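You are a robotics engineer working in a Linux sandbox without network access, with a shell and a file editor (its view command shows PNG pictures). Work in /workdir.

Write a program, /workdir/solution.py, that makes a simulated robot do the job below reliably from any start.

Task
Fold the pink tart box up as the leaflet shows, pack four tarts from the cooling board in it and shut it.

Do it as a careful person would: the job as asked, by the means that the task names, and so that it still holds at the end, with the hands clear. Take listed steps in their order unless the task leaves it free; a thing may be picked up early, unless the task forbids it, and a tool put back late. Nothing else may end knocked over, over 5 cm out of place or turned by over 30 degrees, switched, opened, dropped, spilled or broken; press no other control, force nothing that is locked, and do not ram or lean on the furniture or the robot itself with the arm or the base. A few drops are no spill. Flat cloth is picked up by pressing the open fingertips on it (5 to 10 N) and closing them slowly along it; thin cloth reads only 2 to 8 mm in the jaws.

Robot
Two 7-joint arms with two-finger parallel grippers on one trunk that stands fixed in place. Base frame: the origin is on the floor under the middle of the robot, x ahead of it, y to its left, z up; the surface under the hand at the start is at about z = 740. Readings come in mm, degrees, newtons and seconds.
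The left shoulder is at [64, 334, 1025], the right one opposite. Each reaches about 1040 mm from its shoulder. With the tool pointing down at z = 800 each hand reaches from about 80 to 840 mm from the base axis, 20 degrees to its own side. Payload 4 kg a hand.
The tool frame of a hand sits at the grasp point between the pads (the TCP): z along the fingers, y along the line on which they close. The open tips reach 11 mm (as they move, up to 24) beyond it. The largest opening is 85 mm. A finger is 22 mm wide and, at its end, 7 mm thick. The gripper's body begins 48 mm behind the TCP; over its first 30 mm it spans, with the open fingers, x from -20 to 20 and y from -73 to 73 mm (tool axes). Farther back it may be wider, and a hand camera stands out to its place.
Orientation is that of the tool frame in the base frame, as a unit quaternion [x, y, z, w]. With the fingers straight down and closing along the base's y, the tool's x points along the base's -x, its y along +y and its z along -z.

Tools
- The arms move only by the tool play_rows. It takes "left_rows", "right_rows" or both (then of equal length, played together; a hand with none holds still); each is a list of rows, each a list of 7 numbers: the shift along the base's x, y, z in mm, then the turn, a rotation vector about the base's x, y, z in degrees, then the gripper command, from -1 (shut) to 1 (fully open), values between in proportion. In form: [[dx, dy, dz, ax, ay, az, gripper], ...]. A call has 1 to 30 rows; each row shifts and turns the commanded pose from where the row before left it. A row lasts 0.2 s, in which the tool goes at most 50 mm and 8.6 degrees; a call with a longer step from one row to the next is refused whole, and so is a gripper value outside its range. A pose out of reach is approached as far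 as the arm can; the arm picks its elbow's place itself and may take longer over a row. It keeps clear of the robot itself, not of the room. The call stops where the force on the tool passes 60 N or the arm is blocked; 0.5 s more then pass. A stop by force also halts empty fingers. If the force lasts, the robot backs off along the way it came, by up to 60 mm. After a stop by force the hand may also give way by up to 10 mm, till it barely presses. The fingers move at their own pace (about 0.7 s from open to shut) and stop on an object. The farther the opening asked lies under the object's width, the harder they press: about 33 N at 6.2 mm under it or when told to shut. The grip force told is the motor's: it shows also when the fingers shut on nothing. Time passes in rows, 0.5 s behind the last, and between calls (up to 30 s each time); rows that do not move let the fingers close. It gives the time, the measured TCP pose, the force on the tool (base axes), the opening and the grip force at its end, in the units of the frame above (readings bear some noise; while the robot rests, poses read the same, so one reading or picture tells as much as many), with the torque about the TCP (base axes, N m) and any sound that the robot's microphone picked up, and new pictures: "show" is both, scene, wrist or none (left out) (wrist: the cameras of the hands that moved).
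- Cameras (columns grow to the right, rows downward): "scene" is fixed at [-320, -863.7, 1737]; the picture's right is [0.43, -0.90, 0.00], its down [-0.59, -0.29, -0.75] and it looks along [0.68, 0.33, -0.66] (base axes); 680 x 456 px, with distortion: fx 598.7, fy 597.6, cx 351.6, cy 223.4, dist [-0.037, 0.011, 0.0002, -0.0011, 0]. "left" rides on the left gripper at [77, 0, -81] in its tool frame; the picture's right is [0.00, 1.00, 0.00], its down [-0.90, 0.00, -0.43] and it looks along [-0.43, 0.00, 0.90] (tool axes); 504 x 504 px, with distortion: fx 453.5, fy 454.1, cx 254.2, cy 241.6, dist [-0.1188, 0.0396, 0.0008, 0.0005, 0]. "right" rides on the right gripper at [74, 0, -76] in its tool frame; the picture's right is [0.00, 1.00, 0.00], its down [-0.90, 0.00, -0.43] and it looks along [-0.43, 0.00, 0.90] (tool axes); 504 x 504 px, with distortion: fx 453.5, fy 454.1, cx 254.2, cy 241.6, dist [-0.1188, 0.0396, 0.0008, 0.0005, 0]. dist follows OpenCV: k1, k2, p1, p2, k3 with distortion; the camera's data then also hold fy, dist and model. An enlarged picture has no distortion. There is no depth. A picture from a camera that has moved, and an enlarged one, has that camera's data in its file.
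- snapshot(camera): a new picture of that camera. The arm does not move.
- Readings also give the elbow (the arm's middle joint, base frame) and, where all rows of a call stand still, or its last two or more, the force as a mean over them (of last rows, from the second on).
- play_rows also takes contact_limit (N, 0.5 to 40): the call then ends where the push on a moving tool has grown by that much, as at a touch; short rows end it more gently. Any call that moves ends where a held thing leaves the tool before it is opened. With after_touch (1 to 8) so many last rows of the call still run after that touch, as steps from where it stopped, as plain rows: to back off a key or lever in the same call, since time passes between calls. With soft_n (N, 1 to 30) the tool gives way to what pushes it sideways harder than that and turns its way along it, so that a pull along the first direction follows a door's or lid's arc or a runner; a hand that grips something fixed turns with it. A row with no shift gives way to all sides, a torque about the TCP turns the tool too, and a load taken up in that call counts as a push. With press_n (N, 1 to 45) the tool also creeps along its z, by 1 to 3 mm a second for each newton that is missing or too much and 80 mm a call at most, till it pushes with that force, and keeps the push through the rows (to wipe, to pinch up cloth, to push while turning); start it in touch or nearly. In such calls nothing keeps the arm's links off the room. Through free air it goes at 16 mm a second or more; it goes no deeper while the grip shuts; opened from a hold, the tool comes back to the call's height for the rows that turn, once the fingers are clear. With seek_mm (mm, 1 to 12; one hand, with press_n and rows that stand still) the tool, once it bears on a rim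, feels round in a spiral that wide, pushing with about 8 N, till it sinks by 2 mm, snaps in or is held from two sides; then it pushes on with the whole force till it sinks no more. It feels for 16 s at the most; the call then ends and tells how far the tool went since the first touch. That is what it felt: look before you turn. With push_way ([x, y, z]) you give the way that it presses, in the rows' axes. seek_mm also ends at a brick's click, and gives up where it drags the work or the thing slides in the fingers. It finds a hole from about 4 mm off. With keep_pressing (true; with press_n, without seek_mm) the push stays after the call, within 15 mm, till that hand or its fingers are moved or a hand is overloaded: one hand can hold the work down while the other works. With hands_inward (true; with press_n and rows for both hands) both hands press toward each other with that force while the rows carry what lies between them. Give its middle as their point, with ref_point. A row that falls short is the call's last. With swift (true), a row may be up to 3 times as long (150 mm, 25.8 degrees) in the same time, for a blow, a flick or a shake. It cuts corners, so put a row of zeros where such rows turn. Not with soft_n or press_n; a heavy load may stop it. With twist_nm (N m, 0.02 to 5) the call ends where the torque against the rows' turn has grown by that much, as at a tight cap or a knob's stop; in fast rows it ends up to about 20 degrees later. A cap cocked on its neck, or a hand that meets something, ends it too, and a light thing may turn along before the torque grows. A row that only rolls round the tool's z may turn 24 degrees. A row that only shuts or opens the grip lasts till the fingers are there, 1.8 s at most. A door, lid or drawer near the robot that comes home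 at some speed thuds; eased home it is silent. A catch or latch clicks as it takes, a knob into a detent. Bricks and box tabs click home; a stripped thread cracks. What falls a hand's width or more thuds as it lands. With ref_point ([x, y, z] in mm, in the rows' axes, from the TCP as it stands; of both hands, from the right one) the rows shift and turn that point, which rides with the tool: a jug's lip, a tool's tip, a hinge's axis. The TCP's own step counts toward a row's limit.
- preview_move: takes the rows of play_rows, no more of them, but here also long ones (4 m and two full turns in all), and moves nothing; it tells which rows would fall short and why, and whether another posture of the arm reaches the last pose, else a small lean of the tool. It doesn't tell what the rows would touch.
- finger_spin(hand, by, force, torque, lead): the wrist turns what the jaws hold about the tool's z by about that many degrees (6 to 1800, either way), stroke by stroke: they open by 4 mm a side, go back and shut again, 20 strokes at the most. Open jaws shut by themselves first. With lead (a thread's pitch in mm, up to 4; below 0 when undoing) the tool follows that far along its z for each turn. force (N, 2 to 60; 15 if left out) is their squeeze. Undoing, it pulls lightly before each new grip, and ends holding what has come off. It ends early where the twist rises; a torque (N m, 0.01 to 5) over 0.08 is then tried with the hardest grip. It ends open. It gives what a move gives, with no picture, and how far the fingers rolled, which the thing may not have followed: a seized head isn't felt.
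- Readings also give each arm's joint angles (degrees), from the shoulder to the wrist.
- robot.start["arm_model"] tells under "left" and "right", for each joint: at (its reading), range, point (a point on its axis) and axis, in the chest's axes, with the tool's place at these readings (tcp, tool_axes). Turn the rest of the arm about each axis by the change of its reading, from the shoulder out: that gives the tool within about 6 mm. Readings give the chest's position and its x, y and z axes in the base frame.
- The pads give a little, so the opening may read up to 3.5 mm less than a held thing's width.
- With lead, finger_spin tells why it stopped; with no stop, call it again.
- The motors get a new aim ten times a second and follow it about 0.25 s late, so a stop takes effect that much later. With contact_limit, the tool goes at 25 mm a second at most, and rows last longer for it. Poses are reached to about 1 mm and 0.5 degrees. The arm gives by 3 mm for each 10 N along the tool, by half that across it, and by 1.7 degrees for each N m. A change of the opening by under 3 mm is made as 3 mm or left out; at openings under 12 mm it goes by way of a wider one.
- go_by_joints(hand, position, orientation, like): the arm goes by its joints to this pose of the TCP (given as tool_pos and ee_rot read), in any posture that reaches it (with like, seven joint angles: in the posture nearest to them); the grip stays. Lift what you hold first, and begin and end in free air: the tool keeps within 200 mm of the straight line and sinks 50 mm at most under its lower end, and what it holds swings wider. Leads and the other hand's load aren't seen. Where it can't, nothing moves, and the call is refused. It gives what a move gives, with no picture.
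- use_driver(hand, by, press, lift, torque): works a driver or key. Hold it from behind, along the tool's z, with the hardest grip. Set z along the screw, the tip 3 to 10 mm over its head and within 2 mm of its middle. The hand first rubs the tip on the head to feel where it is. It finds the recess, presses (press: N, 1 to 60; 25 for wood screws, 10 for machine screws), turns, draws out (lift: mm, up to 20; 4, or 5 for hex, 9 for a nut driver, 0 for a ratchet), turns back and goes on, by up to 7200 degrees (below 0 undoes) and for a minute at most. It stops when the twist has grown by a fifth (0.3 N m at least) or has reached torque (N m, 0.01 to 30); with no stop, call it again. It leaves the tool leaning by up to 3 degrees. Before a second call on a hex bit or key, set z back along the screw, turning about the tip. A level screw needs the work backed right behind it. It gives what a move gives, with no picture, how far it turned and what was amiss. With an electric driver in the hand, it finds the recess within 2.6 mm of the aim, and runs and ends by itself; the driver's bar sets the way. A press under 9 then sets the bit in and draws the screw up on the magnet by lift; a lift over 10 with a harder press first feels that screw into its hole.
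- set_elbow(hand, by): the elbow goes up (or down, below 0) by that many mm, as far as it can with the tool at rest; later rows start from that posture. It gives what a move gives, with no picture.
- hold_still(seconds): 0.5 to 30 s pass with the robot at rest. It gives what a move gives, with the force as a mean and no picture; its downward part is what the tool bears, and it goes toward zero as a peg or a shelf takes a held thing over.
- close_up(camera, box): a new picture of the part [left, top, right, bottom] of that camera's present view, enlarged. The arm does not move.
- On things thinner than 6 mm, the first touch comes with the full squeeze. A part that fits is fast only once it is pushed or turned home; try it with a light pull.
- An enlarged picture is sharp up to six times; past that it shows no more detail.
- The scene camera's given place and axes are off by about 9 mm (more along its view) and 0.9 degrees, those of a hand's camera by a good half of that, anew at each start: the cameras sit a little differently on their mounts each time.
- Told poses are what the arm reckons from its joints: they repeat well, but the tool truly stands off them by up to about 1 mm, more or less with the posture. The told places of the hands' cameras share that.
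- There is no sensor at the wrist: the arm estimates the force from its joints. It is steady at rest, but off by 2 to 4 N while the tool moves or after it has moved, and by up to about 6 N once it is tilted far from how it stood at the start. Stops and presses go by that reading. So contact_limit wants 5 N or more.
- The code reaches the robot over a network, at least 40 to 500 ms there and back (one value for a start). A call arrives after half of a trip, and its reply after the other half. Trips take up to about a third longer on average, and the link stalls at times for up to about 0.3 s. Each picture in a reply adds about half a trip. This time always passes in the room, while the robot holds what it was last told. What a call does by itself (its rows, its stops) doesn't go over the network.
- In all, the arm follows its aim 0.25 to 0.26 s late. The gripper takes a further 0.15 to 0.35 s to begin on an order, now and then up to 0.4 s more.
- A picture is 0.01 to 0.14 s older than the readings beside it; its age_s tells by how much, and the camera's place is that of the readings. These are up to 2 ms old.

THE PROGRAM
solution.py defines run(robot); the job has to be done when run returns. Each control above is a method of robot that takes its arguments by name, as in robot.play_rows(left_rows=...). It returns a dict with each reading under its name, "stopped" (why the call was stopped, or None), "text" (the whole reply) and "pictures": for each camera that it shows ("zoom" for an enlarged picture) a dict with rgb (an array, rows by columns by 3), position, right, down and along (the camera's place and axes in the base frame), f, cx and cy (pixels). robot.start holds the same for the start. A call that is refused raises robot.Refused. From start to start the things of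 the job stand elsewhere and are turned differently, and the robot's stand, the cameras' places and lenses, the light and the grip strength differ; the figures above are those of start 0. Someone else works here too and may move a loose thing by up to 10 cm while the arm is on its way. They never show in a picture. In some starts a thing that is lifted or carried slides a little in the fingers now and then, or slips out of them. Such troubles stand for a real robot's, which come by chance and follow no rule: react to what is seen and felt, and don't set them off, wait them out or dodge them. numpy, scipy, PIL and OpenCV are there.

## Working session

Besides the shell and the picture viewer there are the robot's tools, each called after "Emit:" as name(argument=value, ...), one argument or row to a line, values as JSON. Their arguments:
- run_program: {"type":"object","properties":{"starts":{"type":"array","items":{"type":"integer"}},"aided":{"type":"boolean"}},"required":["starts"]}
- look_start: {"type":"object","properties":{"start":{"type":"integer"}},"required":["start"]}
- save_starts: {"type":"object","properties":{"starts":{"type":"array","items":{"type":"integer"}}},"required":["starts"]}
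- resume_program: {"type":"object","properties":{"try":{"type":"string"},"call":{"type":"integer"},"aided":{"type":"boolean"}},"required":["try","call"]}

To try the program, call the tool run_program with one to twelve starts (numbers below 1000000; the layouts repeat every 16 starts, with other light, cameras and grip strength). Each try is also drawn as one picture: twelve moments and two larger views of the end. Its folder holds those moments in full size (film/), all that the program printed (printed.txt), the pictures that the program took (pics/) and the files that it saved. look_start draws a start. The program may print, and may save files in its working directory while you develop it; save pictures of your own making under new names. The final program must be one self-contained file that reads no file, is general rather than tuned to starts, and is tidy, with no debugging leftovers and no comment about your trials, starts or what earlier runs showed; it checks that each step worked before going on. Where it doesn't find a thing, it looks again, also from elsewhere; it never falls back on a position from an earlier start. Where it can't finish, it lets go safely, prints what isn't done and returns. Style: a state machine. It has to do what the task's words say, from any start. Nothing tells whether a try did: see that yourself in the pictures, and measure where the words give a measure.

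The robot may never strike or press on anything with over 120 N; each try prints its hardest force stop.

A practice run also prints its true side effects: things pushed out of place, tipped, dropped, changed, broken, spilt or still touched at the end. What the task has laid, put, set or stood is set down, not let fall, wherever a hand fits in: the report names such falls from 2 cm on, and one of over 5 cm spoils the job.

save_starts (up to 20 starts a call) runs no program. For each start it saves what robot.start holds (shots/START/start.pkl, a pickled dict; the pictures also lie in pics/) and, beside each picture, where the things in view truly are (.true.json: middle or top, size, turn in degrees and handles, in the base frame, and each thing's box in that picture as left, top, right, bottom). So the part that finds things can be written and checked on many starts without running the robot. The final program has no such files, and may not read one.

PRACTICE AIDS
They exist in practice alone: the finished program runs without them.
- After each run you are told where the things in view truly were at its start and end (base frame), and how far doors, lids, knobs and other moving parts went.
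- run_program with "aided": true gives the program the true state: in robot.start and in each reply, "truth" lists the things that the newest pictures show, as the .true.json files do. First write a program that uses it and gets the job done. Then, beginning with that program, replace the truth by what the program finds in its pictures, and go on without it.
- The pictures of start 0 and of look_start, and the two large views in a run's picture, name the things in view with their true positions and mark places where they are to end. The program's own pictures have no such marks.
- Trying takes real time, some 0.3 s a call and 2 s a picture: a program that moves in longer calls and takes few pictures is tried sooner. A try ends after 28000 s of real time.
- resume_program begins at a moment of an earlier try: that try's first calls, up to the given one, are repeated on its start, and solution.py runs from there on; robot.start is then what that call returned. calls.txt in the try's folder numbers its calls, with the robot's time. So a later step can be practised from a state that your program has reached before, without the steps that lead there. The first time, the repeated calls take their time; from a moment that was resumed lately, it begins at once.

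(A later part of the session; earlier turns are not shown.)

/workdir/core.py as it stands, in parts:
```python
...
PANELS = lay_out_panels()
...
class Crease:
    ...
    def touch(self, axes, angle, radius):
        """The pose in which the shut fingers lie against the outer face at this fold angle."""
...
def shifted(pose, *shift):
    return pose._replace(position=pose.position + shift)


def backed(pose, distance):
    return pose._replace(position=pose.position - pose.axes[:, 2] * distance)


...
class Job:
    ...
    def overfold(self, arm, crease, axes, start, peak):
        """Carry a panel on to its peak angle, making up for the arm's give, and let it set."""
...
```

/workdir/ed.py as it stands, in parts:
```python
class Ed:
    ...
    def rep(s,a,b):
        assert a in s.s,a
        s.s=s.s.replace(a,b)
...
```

```bash
cd /workdir && sed -n 1,470p src/e_job.py
```

```text
# --------------------------------------------------------------------------------- the job

CAMERA, GAZE = vec(75, 0, -78), vec(-0.43, 0, 0.9)  # a hand's camera in the tool frame
HOLDING_FORCES = 34, 28, 23

# A panel is folded to its peak angle, at most to the utmost, so that it springs back to its rest
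# angle; the least angle is good enough. Folding a side that far bends its ears back.
Fold = namedtuple('Fold', 'least rest peak utmost')
FOLDS = {'side': Fold(87, 91, 155, 172), 'front ear': Fold(77, 83, 146, 172),
         'back ear': Fold(88, 93, 162, 172), 'wing': Fold(91, 96, 162, 172),
         'flap': Fold(54, 65, 115, 126)}
KEPT_SHARE = 0.6  # of each further degree of the peak, the part that stays
EARS_BENT_BACK = -32.0

# The (y, z) places of the two fingertips while they roll the front wall over the ears, the
# opening at which the pinched wall is flat, and the angles once its tabs are in their slots.
ROLL_WAY = [((-150, 62), (-178, 28)), ((-100, 73), (-128, 36)), ((-53, 75), (-84, 35)),
            ((-41, 56), (-83, 33)), ((-42, 34), (-83, 25)), ((-53, 19), (-84, 18)),
            ((-60, 11), (-84, 11))]
FLAT_PINCH = 10.4
LATCHED = {'front wall': 90.0, 'wall top': 84.0, 'inner wall': 96.0, 'left side': 90.0,
           'right side': 90.0, 'left front ear': 90.0, 'right front ear': 90.0}

TART_TOP, TART_RADIUS, BOARD = 16.0, 26.0, 10.0
TART_GRIP = (58, 54, 51, 47.5)  # openings; the last one holds a tart without denting it
LOW_CARRY, HIGH_CARRY = 34 + TART_TOP, 52 + TART_TOP  # over the other tarts, over the walls
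SLOTS = [vec(x, y, CARD + TART_TOP) for x, y in ((32, -32), (-32, 32), (-32, -32), (32, 32))]

# The states at which the parts of the job begin, and where the machine goes on after a failure
# if not with the same state.
GOALS = {'fold_right_side': 'folding up the sides', 'fold_back_ears': 'folding in the ears',
         'roll_front': 'latching the front wall', 'fold_back_wall': 'raising the back wall',
         'fold_lid': "folding the lid's wings and flap", 'check_box': 'packing four tarts',
         'shut_lid': 'shutting the lid'}
AGAIN = {'survey': 'find_box', 'place_box': 'find_box', 'calibrate': 'place_box',
         'find_tart': 'check_box', 'pick_tart': 'check_box', 'place_tart': 'check_box',
         'stow_box': 'shut_lid'}


def nearest_to(rays):
    """The point nearest to these (eye, direction) rays, and by how much it misses them."""
    across = [np.eye(3) - np.outer(way, way) for _, way in rays]
    point = np.linalg.solve(sum(across), sum(part @ eye for part, (eye, _) in zip(across, rays)))
    return point, max(np.linalg.norm(part @ (point - eye)) for part, (eye, _) in zip(across, rays))


def behind_lid(back, lid):
    """The pose that has the shut fingers against the lid's outer face at these fold angles."""
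    out = vec(0, *cos_sin(back))
    hinge = vec(-35, 81.5, CARD / 2) + out * PANELS['back wall'].length
    crease = Crease(hinge, out, (0, -out[2], out[1]), 155)
    return crease.touch(tool(20, 90, 180), lid, np.interp(lid, (0, 60), (135, 105)))._replace(opening=0)


def lid_front(lid):
    """With the back wall upright, as (y, z): the front end of the lid's outer face, the lid's
    direction and its inward normal."""
    along, inward = vec(*cos_sin(90 + lid)), vec(*cos_sin(180 + lid))
    return vec(81.5, 44.7) + along * PANELS['lid'].length - inward * CARD / 2, along, inward


def straddling(lid, ahead):
    """Fingertip places astride the lid's front fold: one on the lid, one against the flap."""
    front, along, inward = lid_front(lid)
    return front + along * (ahead - 37.5), front + along * ahead + inward * 19


def pressing(lid, rise):
    """Fingertip places with one tip on the lid and the other lifted clear in front."""
    on_lid = straddling(lid, -9)[0]
    return on_lid, on_lid + vec(*cos_sin(180 - rise)) * 42


def mount_spreads(camera):
    return {(camera, k): spread for k, spread in enumerate((5, 5, 10, 0.7, 0.7, 0.7))}


class Job:
    """The states of the job. Each one returns the name of the next or raises Failure."""

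    def __init__(self, robot):
        self.robot, self.readings = robot, dict(robot.start)
        self.left = Arm(robot, self.readings, 'left', self.check_load)
        self.right = Arm(robot, self.readings, 'right', self.check_load)
        self.left.other, self.right.other = self.right, self.left
        self.sight = Sight(740.0)
        self.state = self.sight.state
        self.table = None
        self.after_placing, self.rubs = 'calibrate', Counter()
        self.board = self.tart = self.slot = self.carrier = self.source = self.in_hand = None
        self.tarts, self.packed = [], 0

    @property
    def box(self):
        return self.sight.box

    # ---- looking

    def picture(self, camera):
        picture = self.robot.snapshot(camera=camera)['pictures'][camera]
        view = View(camera, picture, [corners for arm in (self.left, self.right)
                                      for corners in arm.outline(whole=arm.side != camera)])
        view.mount(self.state)
        return view

    def picture_of(self, arm, target, distance, roll=0, tilt=25):
        """A picture of a base frame point from a distance, the tool rolled and tilted about so."""
        home = arm.homeward(BASE, target)

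        def pose(lean):
            axes = tool(lean[0], home + lean[1], home + 180 + roll)
            return Pose(target - axes @ (CAMERA + distance * GAZE), axes, WIDE)

        leans = itertools.product(range(0, 61, 5), roll * np.linspace(0, 1, 5))
        arm.travel(BASE, pose(min(leans, key=lambda lean: (
            abs(lean[0] - tilt) + 0.2 * abs(lean[1] - roll) + 3 * arm.strain(BASE, [pose(lean)], 670)))))
        return self.picture(arm.side)

    def upright(self, frame, points):
        """Axes for the right hand, as upright as its reach to these points allows."""
        home = self.right.homeward(frame, vec(*points[0]))
        return self.right.stance(frame, points, (0, 0, 26), (home, home, home), 180)

    def station(self, arm, y):
        """The pose from which a hand looks at the box round y, clear of the other hand."""
        if arm is self.right:
            point = vec(-65, y, 200)
            axes = self.upright(self.box, [point])
        else:
            point = vec(115, y, 185)
            axes = arm.stance(self.box, [point], (45, 35, 55), (0, -35, 25))
        return backed(Pose(point, axes, WIDE), TIP)

    def look(self, arm, y):
        """Look at the box from the hand's station, and from elsewhere if it is not seen there."""
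        arm.rise(self.box, 130)
        for shift in (0, 70, -70):
            self.approach(arm, self.box, [self.station(arm, y + shift)])
            view = self.picture(arm.side)
            if self.sight.track(view):
                break
        else:
            raise Astray('the box was not recognised')
        for holder in (self.left, self.right):
            if holder.holding:
                position, axes, _ = holder.pose(self.box)
                if np.linalg.norm((position + lowest_point(axes))[:2] - holder.holding) > 14:
                    raise Failure('the box has slid under the holding fingers')
                if not self.placed_within(28):
                    raise Astray('the box has turned under the holding fingers')
        return view

    @contextmanager
    def working_on(self, arm, y, *ranges):
        """Measure the hinges after the work. If it fails, later pictures search for them."""
        self.sight.unsure = ranges
        yield
        self.look(arm, y)
        self.sight.unsure = ()

    def calibrate_on(self, views, spread):
        """Fit the box's place and the cameras' mounts to several views."""
        before, free = dict(self.state), {'x': spread, 'y': spread, 'yaw': spread / 3}
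        for view in views:
            free.update(mount_spreads(view.camera))
        if min(self.sight.fit(views, free, (24, 16, 10, 6, 3, 2, 2))) < 0.5:
            self.state.clear()
            self.state.update(before)
            raise Failure('the views of the box disagree')

    def park(self, arm):
        """Take a hand to its waiting place, beside where the box belongs at the table's edge."""
        table = self.table.frame
        berth = Frame(table.to_base((-OVERHANG_EDGE, *table.from_base(self.box.origin)[1:])), table.yaw)
        if arm is self.left:
            point = vec(190, -70, 150)
            axes = arm.stance(berth, [point], (40, 20, 55), (0, -20, 40))
        else:
            point = vec(-20, 235, 270)
            axes = self.upright(berth, [point])
        if np.linalg.norm(arm.pose(berth).position - point) > 20:
            arm.rise(berth, 130)
            arm.travel(berth, Pose(point, axes))
        if abs(arm.read('joint angles')[2]) > 100:
            arm.straighten()

    def approach(self, arm, frame, way):
        """Travel to the first of these poses, in a posture from which the others are in reach."""
        for remedy in (lambda: self.park(arm), lambda: arm.straighten(turn_over=True), arm.straighten):
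            if arm.reaches(frame, way):
                break
            remedy()
        arm.travel(frame, way[0])

    def stand_aside(self):
        """Take the left hand away from the table."""
        arm, point = self.left, vec(300, 300, self.state['z'] + 310)
        if np.linalg.norm(arm.pose().position - point) > 20:
            aside = Pose(point, tool(20, arm.homeward(BASE, point)))
            if self.table is None:
                arm.travel(BASE, aside)
            else:
                self.approach(arm, BASE, [aside])

    def edge_at(self, y):
        """The box frame x of the table's edge at this y."""
        inside, further = self.table.frame.from_base(self.box.to_base([(0, y, 0), (1, y, 0)]))[:, 0]
        return -inside / (further - inside)

    def placed_within(self, tolerance):
        return all(abs(self.edge_at(y) - OVERHANG_EDGE) < tolerance for y in (-130, 130))

    # ---- touching

    def probe(self, frame, pose):
        """Lower the shut right fingers onto the surface that they would just touch in this pose.
        Returns its height in the base frame."""
        arm = self.right
        arm.move(frame, [shifted(pose, 0, 0, 9)])
        for depth in (3, 7, 11):
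            arm.move(frame, [shifted(pose, 0, 0, -depth), PAUSE], step=6)
            found = arm.pose(frame)
            if found.position[2] > pose.position[2] - depth + 1.2:
                return frame.origin[2] + found.position[2] + (TIP_CORNERS @ found.axes.T)[:, 2].min()
        raise Failure('the fingers found no surface')

    def touch_table(self, frame, pose):
        """Returns the height in this frame at which the right fingers meet the bare table."""
        height = self.probe(frame, pose)
        if height > self.state['z'] + 2:
            raise Failure('the fingers came down on something')
        return height - frame.origin[2]

    # ---- holding and folding

    def hold(self, arm, x, y, tilt, toward):
        """Press the card onto the table with shut fingers, and keep pressing."""
        if arm.holding == (x, y):
            return
        self.park(arm.other)
        self.look(arm, y)
        if not self.placed_within(18):
            raise Astray('the box has left its place at the edge')
        points = [(x, y, 0), (x, y, 90)]
        if arm is self.right:
            axes = arm.stance(self.box, points, (tilt, 0, tilt), (toward, toward, toward), 180)
        else:
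            axes = arm.stance(self.box, points, tilt + vec(0, -4, 4), toward + vec(0, -10, 10))
        spot = Pose(vec(x, y, CARD) - lowest_point(axes), axes, 0)
        self.approach(arm, self.box, [shifted(spot, 0, 0, 90), spot])
        self.press_down(arm, spot)
        arm.holding = x, y

    def press_down(self, arm, spot):
        """Press on a spot and ease the sideways drag. An arm that is far stretched and gives too
        much presses less."""
        box = self.box
        if arm.touches(box, shifted(spot, 0, 0, 2.5), 10):
            raise Failure('the holding fingers met something on their way down')
        before = arm.force(box)
        for force in HOLDING_FORCES:
            press = dict(press_n=force, push_way=[0, 0, -1], keep_pressing=True)
            try:
                arm.move(box, [PAUSE] * 6, **press)
                drag = (arm.force(box) - before) * (0.35, 0.35, 0)
                arm.move(BASE, [Pose(arm.position + box.axes @ drag), PAUSE, PAUSE], **press)
                break
            except Failure as failure:
                if 'blocked' not in str(failure) or force == HOLDING_FORCES[-1]:
                    raise
        arm.settle()
        if abs(arm.pose(box).position[2] - spot.position[2]) > 5:
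            raise Failure('the holding fingers are not on the card')

    def overfold(self, arm, crease, axes, start, peak):
        """Carry a panel on to its peak angle, making up for the arm's give, and let it set."""
        box, radius = self.box, crease.length - 7
        way = [crease.touch(axes, angle, radius) for angle in np.arange(peak, start, -8.0)[::-1]]
        give = crease.directions(peak)[1] * (0.62, 0.62, 0.33)
        force = 4.0
        arm.move(box, way + [shifted(way[-1], *(give * force))], step=10)
        for _ in range(4):
            force = np.clip(force + 1.5 * (peak - crease.angle_at(arm.pose(box))), 0, 22)
            arm.move(box, [shifted(way[-1], *(give * force)), PAUSE, PAUSE])
        arm.wait(3)
        back = [crease.touch(axes, peak - less, radius) for less in (15, 35, 55, 70)]
        arm.move(box, back + [shifted(back[-1], *(crease.out * 25 + UP * 50))])

    def fold(self, name, arm, y, stroke):
        """Repeat a stroke until the panel is seen to rest where it should. A stroke returns whether
        it reached the peak angle; after one that did, the next goes further."""
        least, rest, peak, utmost = next(fold for kind, fold in FOLDS.items() if name.endswith(kind))
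        ears = carried_by([name])[1:]
        scans = [{hinge: range(-55 if 'ear' in hinge else 0, 125, 3)} for hinge in (name, *ears)]
        if 'ear' in name:
            scans.insert(0, {PANELS[name].parent: range(70, 130, 3)})
        peaked = False
        for attempt in range(6):
            angle = self.state[name]
            if angle >= least:
                return
            if attempt == 5:
                raise Failure(f'the {name} does not stay folded')
            if peaked and angle > least - 25:
                peak = min(peak + (rest - angle) / KEPT_SHARE, utmost)
            with self.working_on(arm, y, *scans):
                peaked = stroke(arm, name, angle, peak)
                self.state.update({name: rest, **dict.fromkeys(ears, EARS_BENT_BACK * peaked)})

    def lift_from_below(self, arm, name, angle, peak):
        """Fold a panel that overhangs the table. At the wing the hand keeps off the robot's stand."""
        box, panel = self.box, PANELS[name]
        y, headings = {'right side': (-10, (0, -35, 25)), 'right wing': (172, (-40, -45, 25))}[name]
        x = panel.hinge[0]
        crease = Crease((x, y, CARD / 2), panel.out, UP, panel.length)
        axes = arm.stance(box, [(x - 30, y, 20), (x + 75, y, -10), (x + 75, y, 80)], (50, 46, 56), headings)
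        start = angle - (10 if angle < 20 else 20)
        under = crease.touch(axes, start, panel.length - 8)._replace(opening=0)
        beside = shifted(backed(under, 20), 16, 0, 0)
        self.approach(arm, box, [shifted(beside, 10, 0, 77), beside, under,
                                 crease.touch(axes, peak, panel.length - 7)])
        arm.move(box, [beside])
        if arm.touches(box, under, 10):
            raise Failure(f'the finger could not get under the {name}')
        self.overfold(arm, crease, axes, start, peak)
        return True

    def lift_by_edge(self, arm, name, angle, peak):
        """Rub a flat panel's edge up off the table, in line with the holding hand, then fold the
        panel on beside that hand."""
        box, panel = self.box, PANELS[name]
        along = np.abs(np.cross(panel.out, UP))
        first, second = {'left side': (-50, 45), 'left wing': (195, 232), 'flap': (-10, -20)}[name]
        foot, out, length = panel.hinge * np.abs(panel.out), panel.out, panel.length
        floor = 0.0

        def stance(place):
            points = [foot + along * place + out * (length + 10) + UP * z for z in (0, 110)]
            return arm.stance(box, points, (0, -10, 26), [bearing(along)] * 3, bearing(out))

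        def at_edge(place, reach, z):
            corners = TIP_CORNERS @ axes.T
            position = foot + along * (place - corners.mean(0) @ along)
            return Pose(position + out * (reach - (corners @ out).min())
                        + UP * (z + floor - corners[:, 2].min()), axes, 0)

        def on_arc(place, degrees, squeeze, sink=0):
            c, s = cos_sin(degrees)
            return at_edge(place, length * c - squeeze, length * s - 1 - degrees / 15 - sink)

        if angle < 14:
            axes = stance(first)
            arm.travel(box, at_edge(first, length + 8, 175))
            floor = self.touch_table(box, at_edge(first, length + 8, 0))
            most = min(14 + self.rubs[name], 16)
            self.rubs[name] += 1
            arm.move(box, [at_edge(first, length + 8, -2), on_arc(first, 0, 1, 1),
                           on_arc(first, 0, most, 1), PAUSE], step=5)
            way = [on_arc(first, a, np.interp(a, (18, 40), (most, 7)))
                   for a in (3, 7, 12, 18, 24, 32, 40, 48)]
            arm.move(box, way + [PAUSE], step=8)
            slipped = (arm.pose(box).position - way[-1].position) @ out < 2
            arm.move(box, [at_edge(first, length + 8, 0.7 * length)])
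            if slipped:
                arm.rise(box, 190)
                return False
        axes = stance(second)
        if angle >= 14:
            arm.travel(box, at_edge(second, length + 8, 175))
        arm.move(box, [at_edge(second, length + 8, 0.7 * length), at_edge(second, length + 8, 6)])
        arm.move(box, [on_arc(second, a, 3, 6.5) for a in range(24, 73, 8)], step=10)
        crease = Crease(foot + along * second + UP * CARD / 2, out, UP, length)
        self.overfold(arm, crease, axes, 88, peak)
        arm.rise(box, 190)
        return True

    def swing_ear(self, arm, name, angle, peak):
        """Swing an ear of a standing side inward. At first the fingers lean back and push low, or
        the side would tip in and wedge the ear on the card. Past the right angle the push would
        unfold the side, so there they drag the ear downward."""
        box, panel = self.box, PANELS[name]
        sign, end = np.sign(panel.hinge[:2])
        x = sign * (76.4 + 30 / np.tan(np.radians(self.state[panel.parent])))
        axes = arm.stance(box, [(sign * 70, end * 100, 10)], (0, -10, 20), [90] * 3, 180 - 75 * end)

        def at(degrees, z, roll=0, lean=0):
            crease = Crease((x, panel.hinge[1], z), panel.out, (-sign, 0, 0), panel.length, top=44)
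            leaning = turn(np.cross(crease.directions(degrees)[1], UP) * lean) @ axes @ turn(UP * roll)
            return crease.touch(leaning, degrees, panel.length - 12)._replace(opening=0)

        way = [at(a, np.interp(a, (40, 95, peak), (11, 21, 13)),
                  np.interp(a, (35, 95), (-end * (75 + 15 * sign), 0)),
                  np.interp(a, (0, 25, 70, 100), (0, 4, 4, 0)))
               for a in np.linspace(angle - 25, peak, 20)]
        self.approach(arm, box, [backed(way[0], 155), *way[::3]])
        arm.move(box, [backed(way[0], 45)])
        if arm.touches(box, way[0], 8):
            raise Failure(f'the finger came down on the {name}')
        arm.move(box, way[1:], step=20)
        arm.wait(5)
        arm.move(box, [at(a, 11) for a in np.linspace(peak, 60, 6)[1:]] + [shifted(at(60, 11), 0, 0, 155)])
        return True

    def push_upright(self, arm, name):
        """Push a side that leans outward back upright; friction in its crease keeps it there."""
        box, panel = self.box, PANELS[name]
        crease = Crease(panel.hinge + (0, -55, 0), panel.out, UP, panel.length)
        axes = arm.stance(box, [(1.35 * panel.hinge[0], -55, 25)], (0, -10, 20), [90] * 3, 255)
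        upright = crease.touch(axes, 94, 25)._replace(opening=0)
        beside = shifted(upright, *(panel.out * 22))
        self.approach(arm, box, [backed(beside, 140), beside, upright])
        arm.move(box, [beside])
        arm.move(box, [upright, PAUSE, PAUSE], step=6)
        arm.move(box, [beside, shifted(beside, 0, 0, 140)])
        self.state[name] = 89.0

    def raise_wall(self, name, seconds):
        """The left hand lifts the front or back wall upright by its overhanging end."""
        arm, box, panel = self.left, self.box, PANELS[name]
        front, y = name == 'front wall', panel.hinge[1]
        radii, ends, length = ((82, 36), (63, 52), 94) if front else ((28, 22), (68, 62), 44)
        leans = ((50, 46, 56), (0, -75, 5)) if front else ((58, 54, 62), (-20, -30, -15))
        outermost = max(ends[0], self.edge_at(y + panel.out[1] * radii[0]) + 17)
        axes = arm.stance(box, [(ends[1], y, 35), (outermost + 45, y + panel.out[1] * radii[0], 0),
                                (outermost + 45, y + panel.out[1] * radii[0], 80)], *leans)

        def at(angle):
            x = np.interp(angle, (25, 60), (outermost, ends[1]))
            crease = Crease((x, y, CARD / 2), panel.out, UP, length, right=77)
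            return crease.touch(axes, angle, np.interp(angle, (40, 78), radii))._replace(opening=0)

        self.approach(arm, box, [shifted(at(0), 50, 0, 90), shifted(at(-8), 40, 0, 0), at(-8), at(90)])
        arm.move(box, [shifted(at(-8), 40, 0, 0)])
        if arm.touches(box, at(-8), 10):
            raise Failure(f'the finger could not get under the {name}')
        arm.move(box, [at(angle) for angle in np.linspace(0, 94.5, 14)], step=9)
        arm.wait(seconds)
        arm.move(box, [at(70), at(45), at(20), shifted(at(20), 50, 0, 0), shifted(at(20), 50, 0, 90)])
        self.state.update({name: 50.0} if front else {name: 35.0, 'lid': -11.0})

    def lean_jaws(self, places, x, lean, most):
        """The least lean from the one given with which the left jaws reach all these places."""
        return min(range(lean, most + 1, 2), key=lambda tried: tried + 3 * self.left.strain(
            self.box, [jaws(*place, x, tried) for place in places]))

    def roll_inner_wall(self, lean):
        """The open left jaws raise the front wall and roll the inner wall over the ears."""
        arm, box = self.left, self.box
        way = [jaws(*place, 20, lean) for place in ROLL_WAY]
        self.approach(arm, box, [shifted(way[0], 0, -35, 65), *way])
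        arm.move(box, [shifted(way[0], 0, -25, 10), way[0]])
        arm.move(box, way[1:4], step=8, swing=5)
        for pose in way[4:]:
            arm.move(box, [pose, PAUSE, PAUSE], step=6, swing=5)

    def pinch_inner_wall(self, lean):
        """Pinch the inner wall flat against the ears. Its tabs rub on the base, so the jaws rock
        to ease them along and then take a new, lower bite."""
        arm, box = self.left, self.box

        def pinching(z, gap, rock=0, opening=0):
            outside = vec(-84, z)
            return jaws(outside + vec(*cos_sin(rock)) * gap, outside, 20, lean)._replace(opening=opening)

        arm.move(box, [pinching(16, 18)] + [PAUSE] * 3)
        for z in (16, 9, 9, 9):
            for gap, rock in ((17, 6), (13, 10), (10, 0)):
                arm.move(box, [pinching(z, gap, rock)] + [PAUSE] * 3, step=3, swing=2)
```

```bash
cd /workdir && cat t_wing.py; cat devrun.py; cat lg.py; cat ed.py
```

```text
from dv import *
def reach(name,y):
    h=PANELS[name].hinge[0]
    if 'wing' in name: return np.interp(y,[130.5,132.5,139.5,151,170,257.7,271.2],[72,80,89,98,107.3,107.3,72])-h
    return np.full(np.shape(y),PANELS[name].length)
for name,y,hd,less in (('right side',-10,0,7),('right wing',172,-40,7),('right wing',172,-40,11)):
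    p=PANELS[name];c=Crease((p.hinge[0],y,CARD/2),p.out,UP,p.length);axes=tool(50,hd);print(name,y,hd,less)
    for a in range(-6,75,8):
        pose=c.touch(axes,a,p.length-less);skin=pose.position+FINGER_SKIN@axes.T-c.hinge
        r=np.hypot(skin[:,0],skin[:,2]);m=reach(name,skin[:,1]+y)-r;k=m.argmax()
        ang=np.degrees(np.arctan2(skin[:,2],skin[:,0]))
        print('  ',a,'tip',np.round(pose.position+axes[:,2]*TIP,1),'overlap %.1f at y %.0f'%(m[k],skin[k,1]+y),'pushed to %.0f'%(ang[m>0].max(initial=-99)))
import sys,pickle,time,traceback,json
sys.path.insert(0,'/workdir')
import dv
from core import *
import core,clear
TN={'flap':'lid flap','left wing':'left lid wing','right wing':'right lid wing'}
SH={'front wall':'FW','wall top':'WT','inner wall':'IW','back wall':'BW','lid':'LID','flap':'FL','left side':'LS','right side':'RS','left back ear':'LBE','right back ear':'RBE','left front ear':'LFE','right front ear':'RFE','left wing':'LW','right wing':'RW'}
SPLIT=set()
class Done(BaseException): pass
class Proxy:
    def __init__(s,robot,n=0,start=None):
        s.r=robot;s.n=n;s.Refused=robot.Refused;s.start={**(start or {}),**robot.start};s.truth={};s.tarts=[];s.job=None
        s.f=open('log.txt','a');s.take(robot.start);s.clock=s.start['clock']
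    def take(s,r):
        for t in r.get('truth') or []: s.truth[t['name']]=t
        ts=[t for t in r.get('truth') or [] if t['name']=='tart']
        if ts: s.tarts=ts
    def log(s,*a):
        print(*a,file=s.f,flush=True)
    def tbox(s):
        t=s.truth.get('pink tart box')
        return t and Frame((*t['centre'][:2],740),t['yaw'])
    def tang(s,n): return s.truth.get('pink tart box '+TN.get(n,n),{}).get('now')
    def angles(s):
        return ' '.join(f'{SH[n]}{s.tang(n):.0f}' for n in HINGES if s.tang(n) is not None and abs(s.tang(n))>1.5)
    def __getattr__(s,name):
        def call(**k):
            fr=sys._getframe(1);names=[]
            while fr and len(names)<3:
                if fr.f_code.co_filename.endswith(('core.py','solution.py')) and fr.f_code.co_name not in('move','note','step','run','picture'): names.append(f'{fr.f_code.co_name}:{fr.f_lineno}')
                fr=fr.f_back
            if name=='play_rows' and len(k)==1 and names and names[0].split(':')[0] in SPLIT and len(next(iter(k.values())))>4:
                (key,rows),=k.items()
                for i in range(0,len(rows),2):
                    r=call(**{key:rows[i:i+2]});s.job.readings.update(r)
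                    if r['stopped']: break
                return r
            t0=time.time()
            try: r=getattr(s.r,name)(**k)
            except s.Refused as e:
                s.log('REFUSED',name,names,e);raise
            t1=time.process_time();s.n+=1;s.take(r);s.clock=r.get('clock',s.clock)
            line=f'{s.n} t{s.clock:.0f} {"<".join(names)}'
            if name=='snapshot': line+=' snap '+k['camera']
            B=s.job.box
            if name=='preview_move':
                if 'fall short' in r['text']: s.log(line,'PREVIEW',r['text'][:230].replace('\n',' '))
                return r
            for h in('left','right'):
                if h+'_rows' in k or k.get('hand')==h or (name=='hold_still' and np.linalg.norm(r[h+'_force'])>5):
                    p=vec(*r[h+'_tool_pos']);R=Rotation.from_quat(r[h+'_ee_rot']).as_matrix()
                    line+=f' {h[0].upper()}{len(k.get(h+"_rows",[]))} tip{np.round(B.from_base(p+R[:,2]*tip_length(min(r[h+"_width"],85))),1).tolist()} F{np.round(vec(*r[h+"_force"])@B.axes,1).tolist()} w{r[h+"_width"]}g{r[h+"_finger_force"]} j7={"/".join("%.0f"%a for a in r[h+"_joint angles"])},el{r[h+"_elbow"][2]-740:.0f}'
            T=s.tbox()
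            if T: line+=f' | box{np.round(B.from_base(T.origin)[:2],1).tolist()} {wrap(T.yaw-B.yaw):.1f} {s.angles()}'
            if name=='play_rows': line+=''.join(' ~'+x for x in clear.report(s.start,s.job.readings,r,k))
            if name=='play_rows' and names and names[0].startswith('travel') and T:
                g=clear.card_gap({**s.job.state,**{n:s.tang(n) for n in HINGES if s.tang(n) is not None and 0}},s.job.readings,r,k)
                if g[0]<14: line+=' ~CARD %.0f row%d %s %s'%g
            if r.get('stopped'): line+=' STOP '+r['stopped'][:160]
            line+=''.join(' !'+l[:220] for l in r.get('text','').splitlines() if 'heard' in l or 'out of reach' in l)
            s.log(line)
            return r
        return call
class Dev(Job):
    stop_at=None;quiet=False
    def errs(s):
        p=s.robot;T=p.tbox()
        if not T: return ' '.join(f'{SH[n]}{s.state[n]:.0f}' for n in HINGES if abs(s.state[n])>1.5)
        return f'err{np.round(s.box.from_base(T.origin),1).tolist()} {wrap(T.yaw-s.box.yaw):.1f} '+' '.join(f'{SH[n]}{s.state[n]:.0f}/{p.tang(n) if p.tang(n) is None else round(p.tang(n))}' for n in HINGES if abs(s.state[n]-(p.tang(n) or 0))>2.5)
    def picture(s,camera):
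        v=super().picture(camera)
        p=s.robot
        pickle.dump(dict(camera=camera,picture=v.picture,hidden=[c for a in (s.left,s.right) for c in a.outline(whole=a.side!=camera)],state=dict(s.state),truth=dict(p.truth),tarts=p.tarts),open(f'view_{p.n:04d}.pkl','wb'))
        return v
    def __init__(s,robot):
        super().__init__(robot);inner=s.sight.track
        def track(view):
            scans=s.sight.unsure
            pickle.dump((dict(s.state),scans),open(f'scan_{robot.n:04d}.pkl','wb'))
            t=time.process_time();ok=inner(view)
            s.robot.log('   track',ok,f'{time.process_time()-t:.1f}s',s.errs(),'| est',' '.join(f'{SH[n]}{s.state[n]:.0f}' for r in scans for n in r))
            return ok
        s.sight.track=track
    def dump(s,state):
        d={k:v for k,v in s.__dict__.items() if k not in('robot','left','right','readings','sight','carrier') and not callable(v)}
        d['arms']={a.side:{k:v for k,v in a.__dict__.items() if k not in('robot','readings','other','check_load')} for a in(s.left,s.right)}
        d['unsure']=s.sight.unsure;d['carrier']=s.carrier and s.carrier.side;d['readings']={k:v for k,v in s.readings.items() if k!='pictures'};d['next']=state;d['truth']=s.robot.truth
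        pickle.dump(d,open(f'state_{s.robot.n:04d}.pkl','wb'))
    def load(s,d):
        d=dict(d)
        for side,a in d.pop('arms').items(): getattr(s,side).__dict__.update(a)
        s.state.update(d.pop('state'));s.sight.unsure=d.pop('unsure',());c=d.pop('carrier');s.carrier=c and getattr(s,c);d.pop('readings');s.robot.truth={**d.pop('truth'),**s.robot.truth}
        n=d.pop('next');s.__dict__.update({k:v for k,v in d.items() if k not in('stop_at','quiet')});return n
    def step(s,state):
        s.dump(state)
        edge='' if s.table is None else f'edge {s.edge_at(-130):.0f},{s.edge_at(130):.0f}'
        line=f'== c{s.robot.n} t{s.robot.clock:.0f} {state} {s.errs()} {edge} | {s.robot.angles()}'
        s.robot.log(line)
        if not s.quiet: print(line[3:])
        if state==s.stop_at: raise Done
        try: return super().step(state)
        except Failure as e:
            s.robot.log('FAILURE',state,e)
            if s.quiet: print(f'c{s.robot.n}',end=' ')
            raise
def go(robot,resume=None,stop_at=None,state=None,quiet=False,patch=None):
    if resume:
        import glob
        d=pickle.load(open(glob.glob(f'/workdir/runs/{resume[0]}*/state_{resume[1]:04d}.pkl')[0],'rb'))
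        p=Proxy(robot,resume[1],d['readings']);j=Dev(p);first=j.load(d)
    else:
        p=Proxy(robot);j=Dev(p);first='find_box'
    p.job=j;j.stop_at=stop_at;j.quiet=quiet
    if patch: patch(j)
    t=time.time()
    try: j.run(state or first)
    except Done: pass
    except Exception: print(traceback.format_exc()[-900:])
    print(f'end c{p.n} t{p.clock:.0f} real {time.time()-t:.0f}s',j.errs(),'|',p.angles())
def auto(robot,run,call=None,**k):
    """resume from the newest state pickle of the try whose joint readings at its start match"""
    import glob,os
    best=None
    for f in glob.glob(f'/workdir/runs/{run}_start*/state_*.pkl'):
        n=int(f[-8:-4])
        if not 100<n<(call or 999): continue
        d=pickle.load(open(f,'rb'))['readings']
        e=abs(d['clock']-robot.start['clock'])+np.abs(np.array(d['left_joint angles'])-robot.start['left_joint angles']).sum()
        if best is None or e<best[0]: best=e,f.split('/')[-2],n
    print('resumed',best)
    go(robot,resume=best[1:],**k)
import sys,glob,re
run=sys.argv[1];a=int(sys.argv[2]) if len(sys.argv)>2 else 0;b=int(sys.argv[3]) if len(sys.argv)>3 else 9999
full=len(sys.argv)>4
last={};n=0
for l in open(glob.glob(f'/workdir/runs/{run}*/log.txt')[0]):
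    l=l.rstrip().replace(', ',',')
    m=re.match(r'(?:== c)?(\d+) ',l)
    if m: n=int(m.group(1))
    if '| ' in l and 'track' not in l:
        h,t=l.split('| ',1) if l.count('| ') else (l,'')
        toks=t.split(' ');out=[]
        for k in toks:
            m2=re.fullmatch(r'([A-Z]{2,3})(-?\d+)',k)
            if m2:
                if last.get(m2.group(1))!=m2.group(2): out.append(k)
                last[m2.group(1)]=m2.group(2)
            else: out.append(k)
        l=h+'|'+' '.join(out)
    l=re.sub(r'^(\d+) t\d+ ([^ <]+)(<[^ <]+)?(<[^ ]+)?',lambda m:m.group(1)+' '+m.group(2)+(m.group(3) or '').split(':')[0],l)
    l=re.sub(r' j7=\S+','',l) if not full else l
    if a<=n<=b and (full or not('snap' in l or ('travel' in l and 'STOP' not in l and '!' not in l and '~' not in l))): print(l[:300 if '~' in l or '!' in l or 'PREV' in l else 190])
class Ed:
    def __init__(s,f): s.f='/workdir/src/'+f; s.s=open(s.f).read()
    def __enter__(s): return s
    def __exit__(s,t,*a):
        if t is None: open(s.f,'w').write(s.s)
    def rep(s,a,b):
        assert a in s.s,a
        s.s=s.s.replace(a,b)
    def between(s,a,b,new):
        i=s.s.index(a);j=s.s.index(b,i+1) if b else len(s.s)
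        s.s=s.s[:i]+new+s.s[j:]
```

```bash
cd /workdir && grep -n "OVERHANG_EDGE =" src/*.py && python - <<'E'
from ed import Ed
with Ed('e_job.py') as e:
    e.rep('''    def overfold(self, arm, crease, axes, start, peak):
        """Carry a panel on to its peak angle, making up for the arm's give, and let it set."""
        box, radius = self.box, crease.length - 7
''','''    def overfold(self, arm, crease, axes, start, peak, inset=7):
        """Carry a panel on to its peak angle, making up for the arm's give, and let it set. The
        fingers bear on it by inset from its free edge."""
        box, radius = self.box, crease.length - inset
''')
    e.rep('''        """Fold a panel that overhangs the table. At the wing the hand keeps off the robot's stand."""
        box, panel = self.box, PANELS[name]
        y, headings = {'right side': (-10, (0, -35, 25)), 'right wing': (172, (-40, -45, 25))}[name]
''','''        """Fold a panel that overhangs the table. At the wing the hand keeps off the robot's stand
        and reaches further under, since the wing's edge curves away."""
        box, panel = self.box, PANELS[name]
        y, inset, headings = {'right side': (-10, 7, (0, -35, 25)),
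                              'right wing': (174, 11, (-40, -45, 25))}[name]
''')
    e.rep('''panel.length - 8)._replace(opening=0)
        beside = shifted(backed(under, 20), 16, 0, 0)
''','''panel.length - inset - 1)._replace(opening=0)
        beside = shifted(backed(under, 20), inset + 9, 0, 0)
''')
    e.rep('''                                 crease.touch(axes, peak, panel.length - 7)])''','''                                 crease.touch(axes, peak, panel.length - inset)])''')
    e.rep('''        self.overfold(arm, crease, axes, start, peak)
''','''        self.overfold(arm, crease, axes, start, peak, inset)
''')
E
python -c "import dv"; diff core.py good_097.py
cat > solution.py <<'E'
import sys;sys.path.insert(0,'/workdir');import devrun
def run(robot): devrun.go(robot, resume=('099_start234',339), stop_at='raise_lid', quiet=True)
E
```

```text
src/d_push.py:5:OVERHANG_EDGE = 40.0  # the box frame x at which the table should end
1249,1252c1249,1251
<     def overfold(self, arm, crease, axes, start, peak, inset=7):
<         """Carry a panel on to its peak angle, making up for the arm's give, and let it set. The
<         fingers bear on it by inset from its free edge."""
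<         box, radius = self.box, crease.length - inset
---
>     def overfold(self, arm, crease, axes, start, peak):
>         """Carry a panel on to its peak angle, making up for the arm's give, and let it set."""
>         box, radius = self.box, crease.length - 7
1286,1287c1285
<         """Fold a panel that overhangs the table. At the wing the hand keeps off the robot's stand
<         and reaches further under, since the wing's edge curves away."""
---
>         """Fold a panel that overhangs the table. At the wing the hand keeps off the robot's stand."""
1289,1290c1287
<         y, inset, headings = {'right side': (-10, 7, (0, -35, 25)),
<                               'right wing': (174, 11, (-40, -45, 25))}[name]
---
>         y, headings = {'right side': (-10, (0, -35, 25)), 'right wing': (172, (-40, -45, 25))}[name]
1295,1296c1292,1293
<         under = crease.touch(axes, start, panel.length - inset - 1)._replace(opening=0)
<         beside = shifted(backed(under, 20), inset + 9, 0, 0)
---
>         under = crease.touch(axes, start, panel.length - 8)._replace(opening=0)
>         beside = shifted(backed(under, 20), 16, 0, 0)
1298c1295
<                                  crease.touch(axes, peak, panel.length - inset)])
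---
>                                  crease.touch(axes, peak, panel.length - 7)])
1302c1299
<         self.overfold(arm, crease, axes, start, peak, inset)
---
>         self.overfold(arm, crease, axes, start, peak)
```

Emit:
resume_program(
  try="099_start234",
  call=339,
  aided=true,
)

```text
start 234: the program ran to its end; ended at 645 s after 30 calls; force stops 0; side effects: tart box lid is still touched; picture: runs/101_start234/film.png
truly, at the start (base frame, mm): pink tart box middle [564.0, -453.0, 741.0], turned 141.0 degrees; tart middle [765.0, -262.0, 759.0], turned 71.0 degrees; pink tart box inside top [563.0, -454.0, 743.0], turned 141.0 degrees; tart middle [719.0, -193.0, 759.0], turned 108.0 degrees; tart middle [674.0, -124.0, 759.0], turned 145.0 degrees; tart middle [811.0, -331.0, 759.0], turned 34.0 degrees; press base middle [590.0, 428.0, 832.0], turned -45.0 degrees; pink tart box right back ear middle [424.0, -471.0, 741.0], turned to 0.0 degrees (shut 90.0, open 0.0); pink tart box back wall middle [499.0, -533.0, 741.0], turned to -0.0 degrees (shut 90.0, open 0.0); pink tart box right lid wing middle [367.0, -556.0, 741.0], turned to 0.0 degrees (shut 90.0, open 0.0); pink tart box lid middle [438.0, -610.0, 741.0], turned to 0.0 degrees (shut 90.0, open 0.0); pink tart box right side middle [488.0, -391.0, 741.0], turned to 0.0 degrees (shut 90.0, open 0.0); pink tart box left back ear middle [576.0, -594.0, 741.0], turned to 0.0 degrees (shut 90.0, open 0.0); pink tart box left lid wing middle [505.0, -667.0, 741.0], turned to 0.0 degrees (shut 90.0, open 0.0); pink tart box lid flap middle [379.0, -682.0, 741.0], turned to 0.0 degrees (shut 90.0, open 0.0); pink tart box left side middle [641.0, -514.0, 741.0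], turned to 0.0 degrees (shut 90.0, open 0.0)
truly, at the end (base frame, mm): pink tart box middle [491.0, -281.0, 746.0], turned 134.0 degrees; tart middle [765.0, -262.0, 759.0], turned 71.0 degrees; pink tart box inside top [489.0, -282.0, 747.0], turned 134.0 degrees; tart middle [719.0, -193.0, 759.0], turned 108.0 degrees; tart middle [674.0, -124.0, 759.0], turned 145.0 degrees; tart middle [811.0, -331.0, 759.0], turned 34.0 degrees; pink tart box lid middle [345.0, -419.0, 741.0], turned to 0.0 degrees (shut 90.0, open 0.0); pink tart box left lid wing middle [391.0, -472.0, 758.0], turned to 96.7 degrees (shut 90.0, open 0.0); pink tart box lid flap middle [284.0, -478.0, 756.0], turned to 60.5 degrees (shut 90.0, open 0.0); pink tart box right lid wing middle [294.0, -370.0, 758.0], turned to 92.1 degrees (shut 90.0, open 0.0); pink tart box back wall middle [416.0, -352.0, 741.0], turned to 2.8 degrees (shut 90.0, open 0.0); pink tart box left back ear middle [470.0, -372.0, 763.0], turned to 92.6 degrees (shut 90.0, open 0.0); pink tart box right back ear middle [397.0, -298.0, 763.0], turned to 89.4 degrees (shut 90.0, open 0.0); pink tart box left side middle [543.0, -337.0, 767.0], turned to 89.9 degrees (shut 90.0, open 0.0); pink tart box right side middle [437.0, -226.0, 767.0], turned to 89.8 degrees (shut 90.0, open 0.0); pink tart box wall top middle [546.0, -228.0, 793.0], turned to 81.2 degrees (shut 90.0, open 0.0)
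truly, parts that move: pink tart box right back ear turns from 90 (shut) to 0 (open) degrees: 0 at the start, 0 to 89.5 on the way, 89.4 at the end; pink tart box back wall turns from 90 (shut) to 0 (open) degrees: -0 at the start, -0 to 2.8 on the way, 2.8 at the end; pink tart box right lid wing turns from 90 (shut) to 0 (open) degrees: 0 at the start, 0 to 156.2 on the way, 92.1 at the end; pink tart box lid turns from 90 (shut) to 0 (open) degrees: 0 at the start, -0.8 to 0.2 on the way, 0 at the end; pink tart box right side turns from 90 (shut) to 0 (open) degrees: 0 at the start, 0 to 89.8 on the way, 89.8 at the end; pink tart box left back ear turns from 90 (shut) to 0 (open) degrees: 0 at the start, 0 to 92.7 on the way, 92.6 at the end; pink tart box left lid wing turns from 90 (shut) to 0 (open) degrees: 0 at the start, 0 to 96.7 on the way, 96.7 at the end; pink tart box lid flap turns from 90 (shut) to 0 (open) degrees: 0 at the start, 0 to 60.6 on the way, 60.5 at the end
end c369 t644 real 27s err[-3.6, -2.1, 1.6] 0.2 WT84/81 LID-6/0 FL66/60 | FW89 WT81 IW98 BW3 FL60 LS90 LBE93 LFE90 LW97 RS90 RBE89 RFE90 RW92
```

```bash
cd /workdir && python lg.py 101_start234 339 400 | head -40; cp core.py solution.py; awk 'length>108' solution.py | head; python -m pyflakes solution.py 2>&1 | head -5
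```

```text
== c339 t596 fold_right_wing err[-1.8,-1.3,1.6] -0.5 WT84/81 BW7/1 LID-9/0 FL64/61 edge 48,46 |FW89 WT81 IW98 FL61 LS90 LBE93 LFE90 LW97 RS90 RBE90 RFE90
340 rise:819<park L4 tip[6.0,171.1,79.4] F[0.6,0.2,0.7] w0.0g16.1 |box[1.7,-0.6] -0.5 BW3
   track True 0.2s err[-0.8,0.1,1.6] 0.4 WT84/81 BW7/3 LID-5/-1 | est
347 touches:732<press_down R2 tip[-9.7,215.6,7.1] F[0.9,-0.2,1.3] w0.0g15.4 |box[-0.8,0.1] 0.4
348 press_down:1238<hold R6 tip[-9.6,215.0,4.0] F[4.2,3.1,35.8] w0.0g11.2 |box[-0.8,0.1] 0.4 RBE89
349 press_down:1240<hold R3 tip[-9.7,215.0,4.0] F[1.9,1.0,35.2] w0.0g10.8 |box[-0.8,0.1] 0.4
351 lift_elbow:810<travel L0 tip[181.0,-64.0,131.7] F[0.6,-0.1,1.7] w0.0g16.2 |box[-0.8,0.1] 0.4 !left hand out of reach,approached as far as the arm can: row 1
   track True 0.1s err[-2.9,-1.2,1.6] 0.3 WT84/81 LID-7/0 FL65/61 | est
356 lift_from_below:1299<fold L2 tip[121.8,164.4,-37.9] F[1.7,-2.0,0.8] w0.0g12.5 |box[-2.9,-1.2] 0.3
357 touches:732<lift_from_below L1 tip[91.3,174.5,-51.3] F[1.3,-1.4,2.1] w0.0g12.8 |box[-2.9,-1.2] 0.3
358 overfold:1256<lift_from_below L25 tip[48.5,177.5,22.7] F[5.4,-1.3,4.2] w0.0g13.0 |box[-2.9,-1.2] 0.3 FL60 RW146
359 overfold:1259<lift_from_below L3 tip[45.7,177.4,19.6] F[5.5,-1.2,4.9] w0.0g13.4 |box[-2.9,-1.2] 0.3 RW156
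360 overfold:1259<lift_from_below L3 tip[45.7,177.4,19.8] F[4.4,0.2,4.5] w0.0g12.7 |box[-2.9,-1.2] 0.3
361 overfold:1259<lift_from_below L3 tip[45.7,177.5,19.8] F[4.3,0.0,4.5] w0.0g12.8 |box[-2.9,-1.2] 0.3
362 overfold:1259<lift_from_below L3 tip[45.7,177.5,19.8] F[4.4,0.1,4.6] w0.0g12.8 |box[-2.9,-1.2] 0.3
363 wait:656<overfold L0 tip[45.7,177.4,19.8] F[4.3,0.2,4.5] w0.0g13.0 R0 tip[-11.9,213.7,4.0] F[1.2,1.1,34.4] w0.0g11.1 |box[-2.9,-1.2] 0.3
364 overfold:1262<lift_from_below L6 tip[107.3,173.9,67.0] F[1.1,0.6,1.3] w0.0g12.8 |box[-2.9,-1.2] 0.3 RW92
365 rise:819<look L2 tip[107.8,174.3,114.4] F[0.9,-0.7,1.1] w0.0g12.9 |box[-2.9,-1.2] 0.3
367 lift_elbow:810<travel L0 tip[107.5,174.4,114.3] F[0.2,-0.8,0.4] w0.0g12.9 |box[-2.9,-1.2] 0.3 !left hand out of reach,approached as far as the arm can: row 1
   track True 0.5s err[-3.6,-2.1,1.6] 0.2 WT84/81 LID-6/0 FL66/60 | est RW93
== c369 t644 raise_lid err[-3.6,-2.1,1.6] 0.2 WT84/81 LID-6/0 FL66/60 edge 45,39 |
python3.13: No module named pyflakes
```

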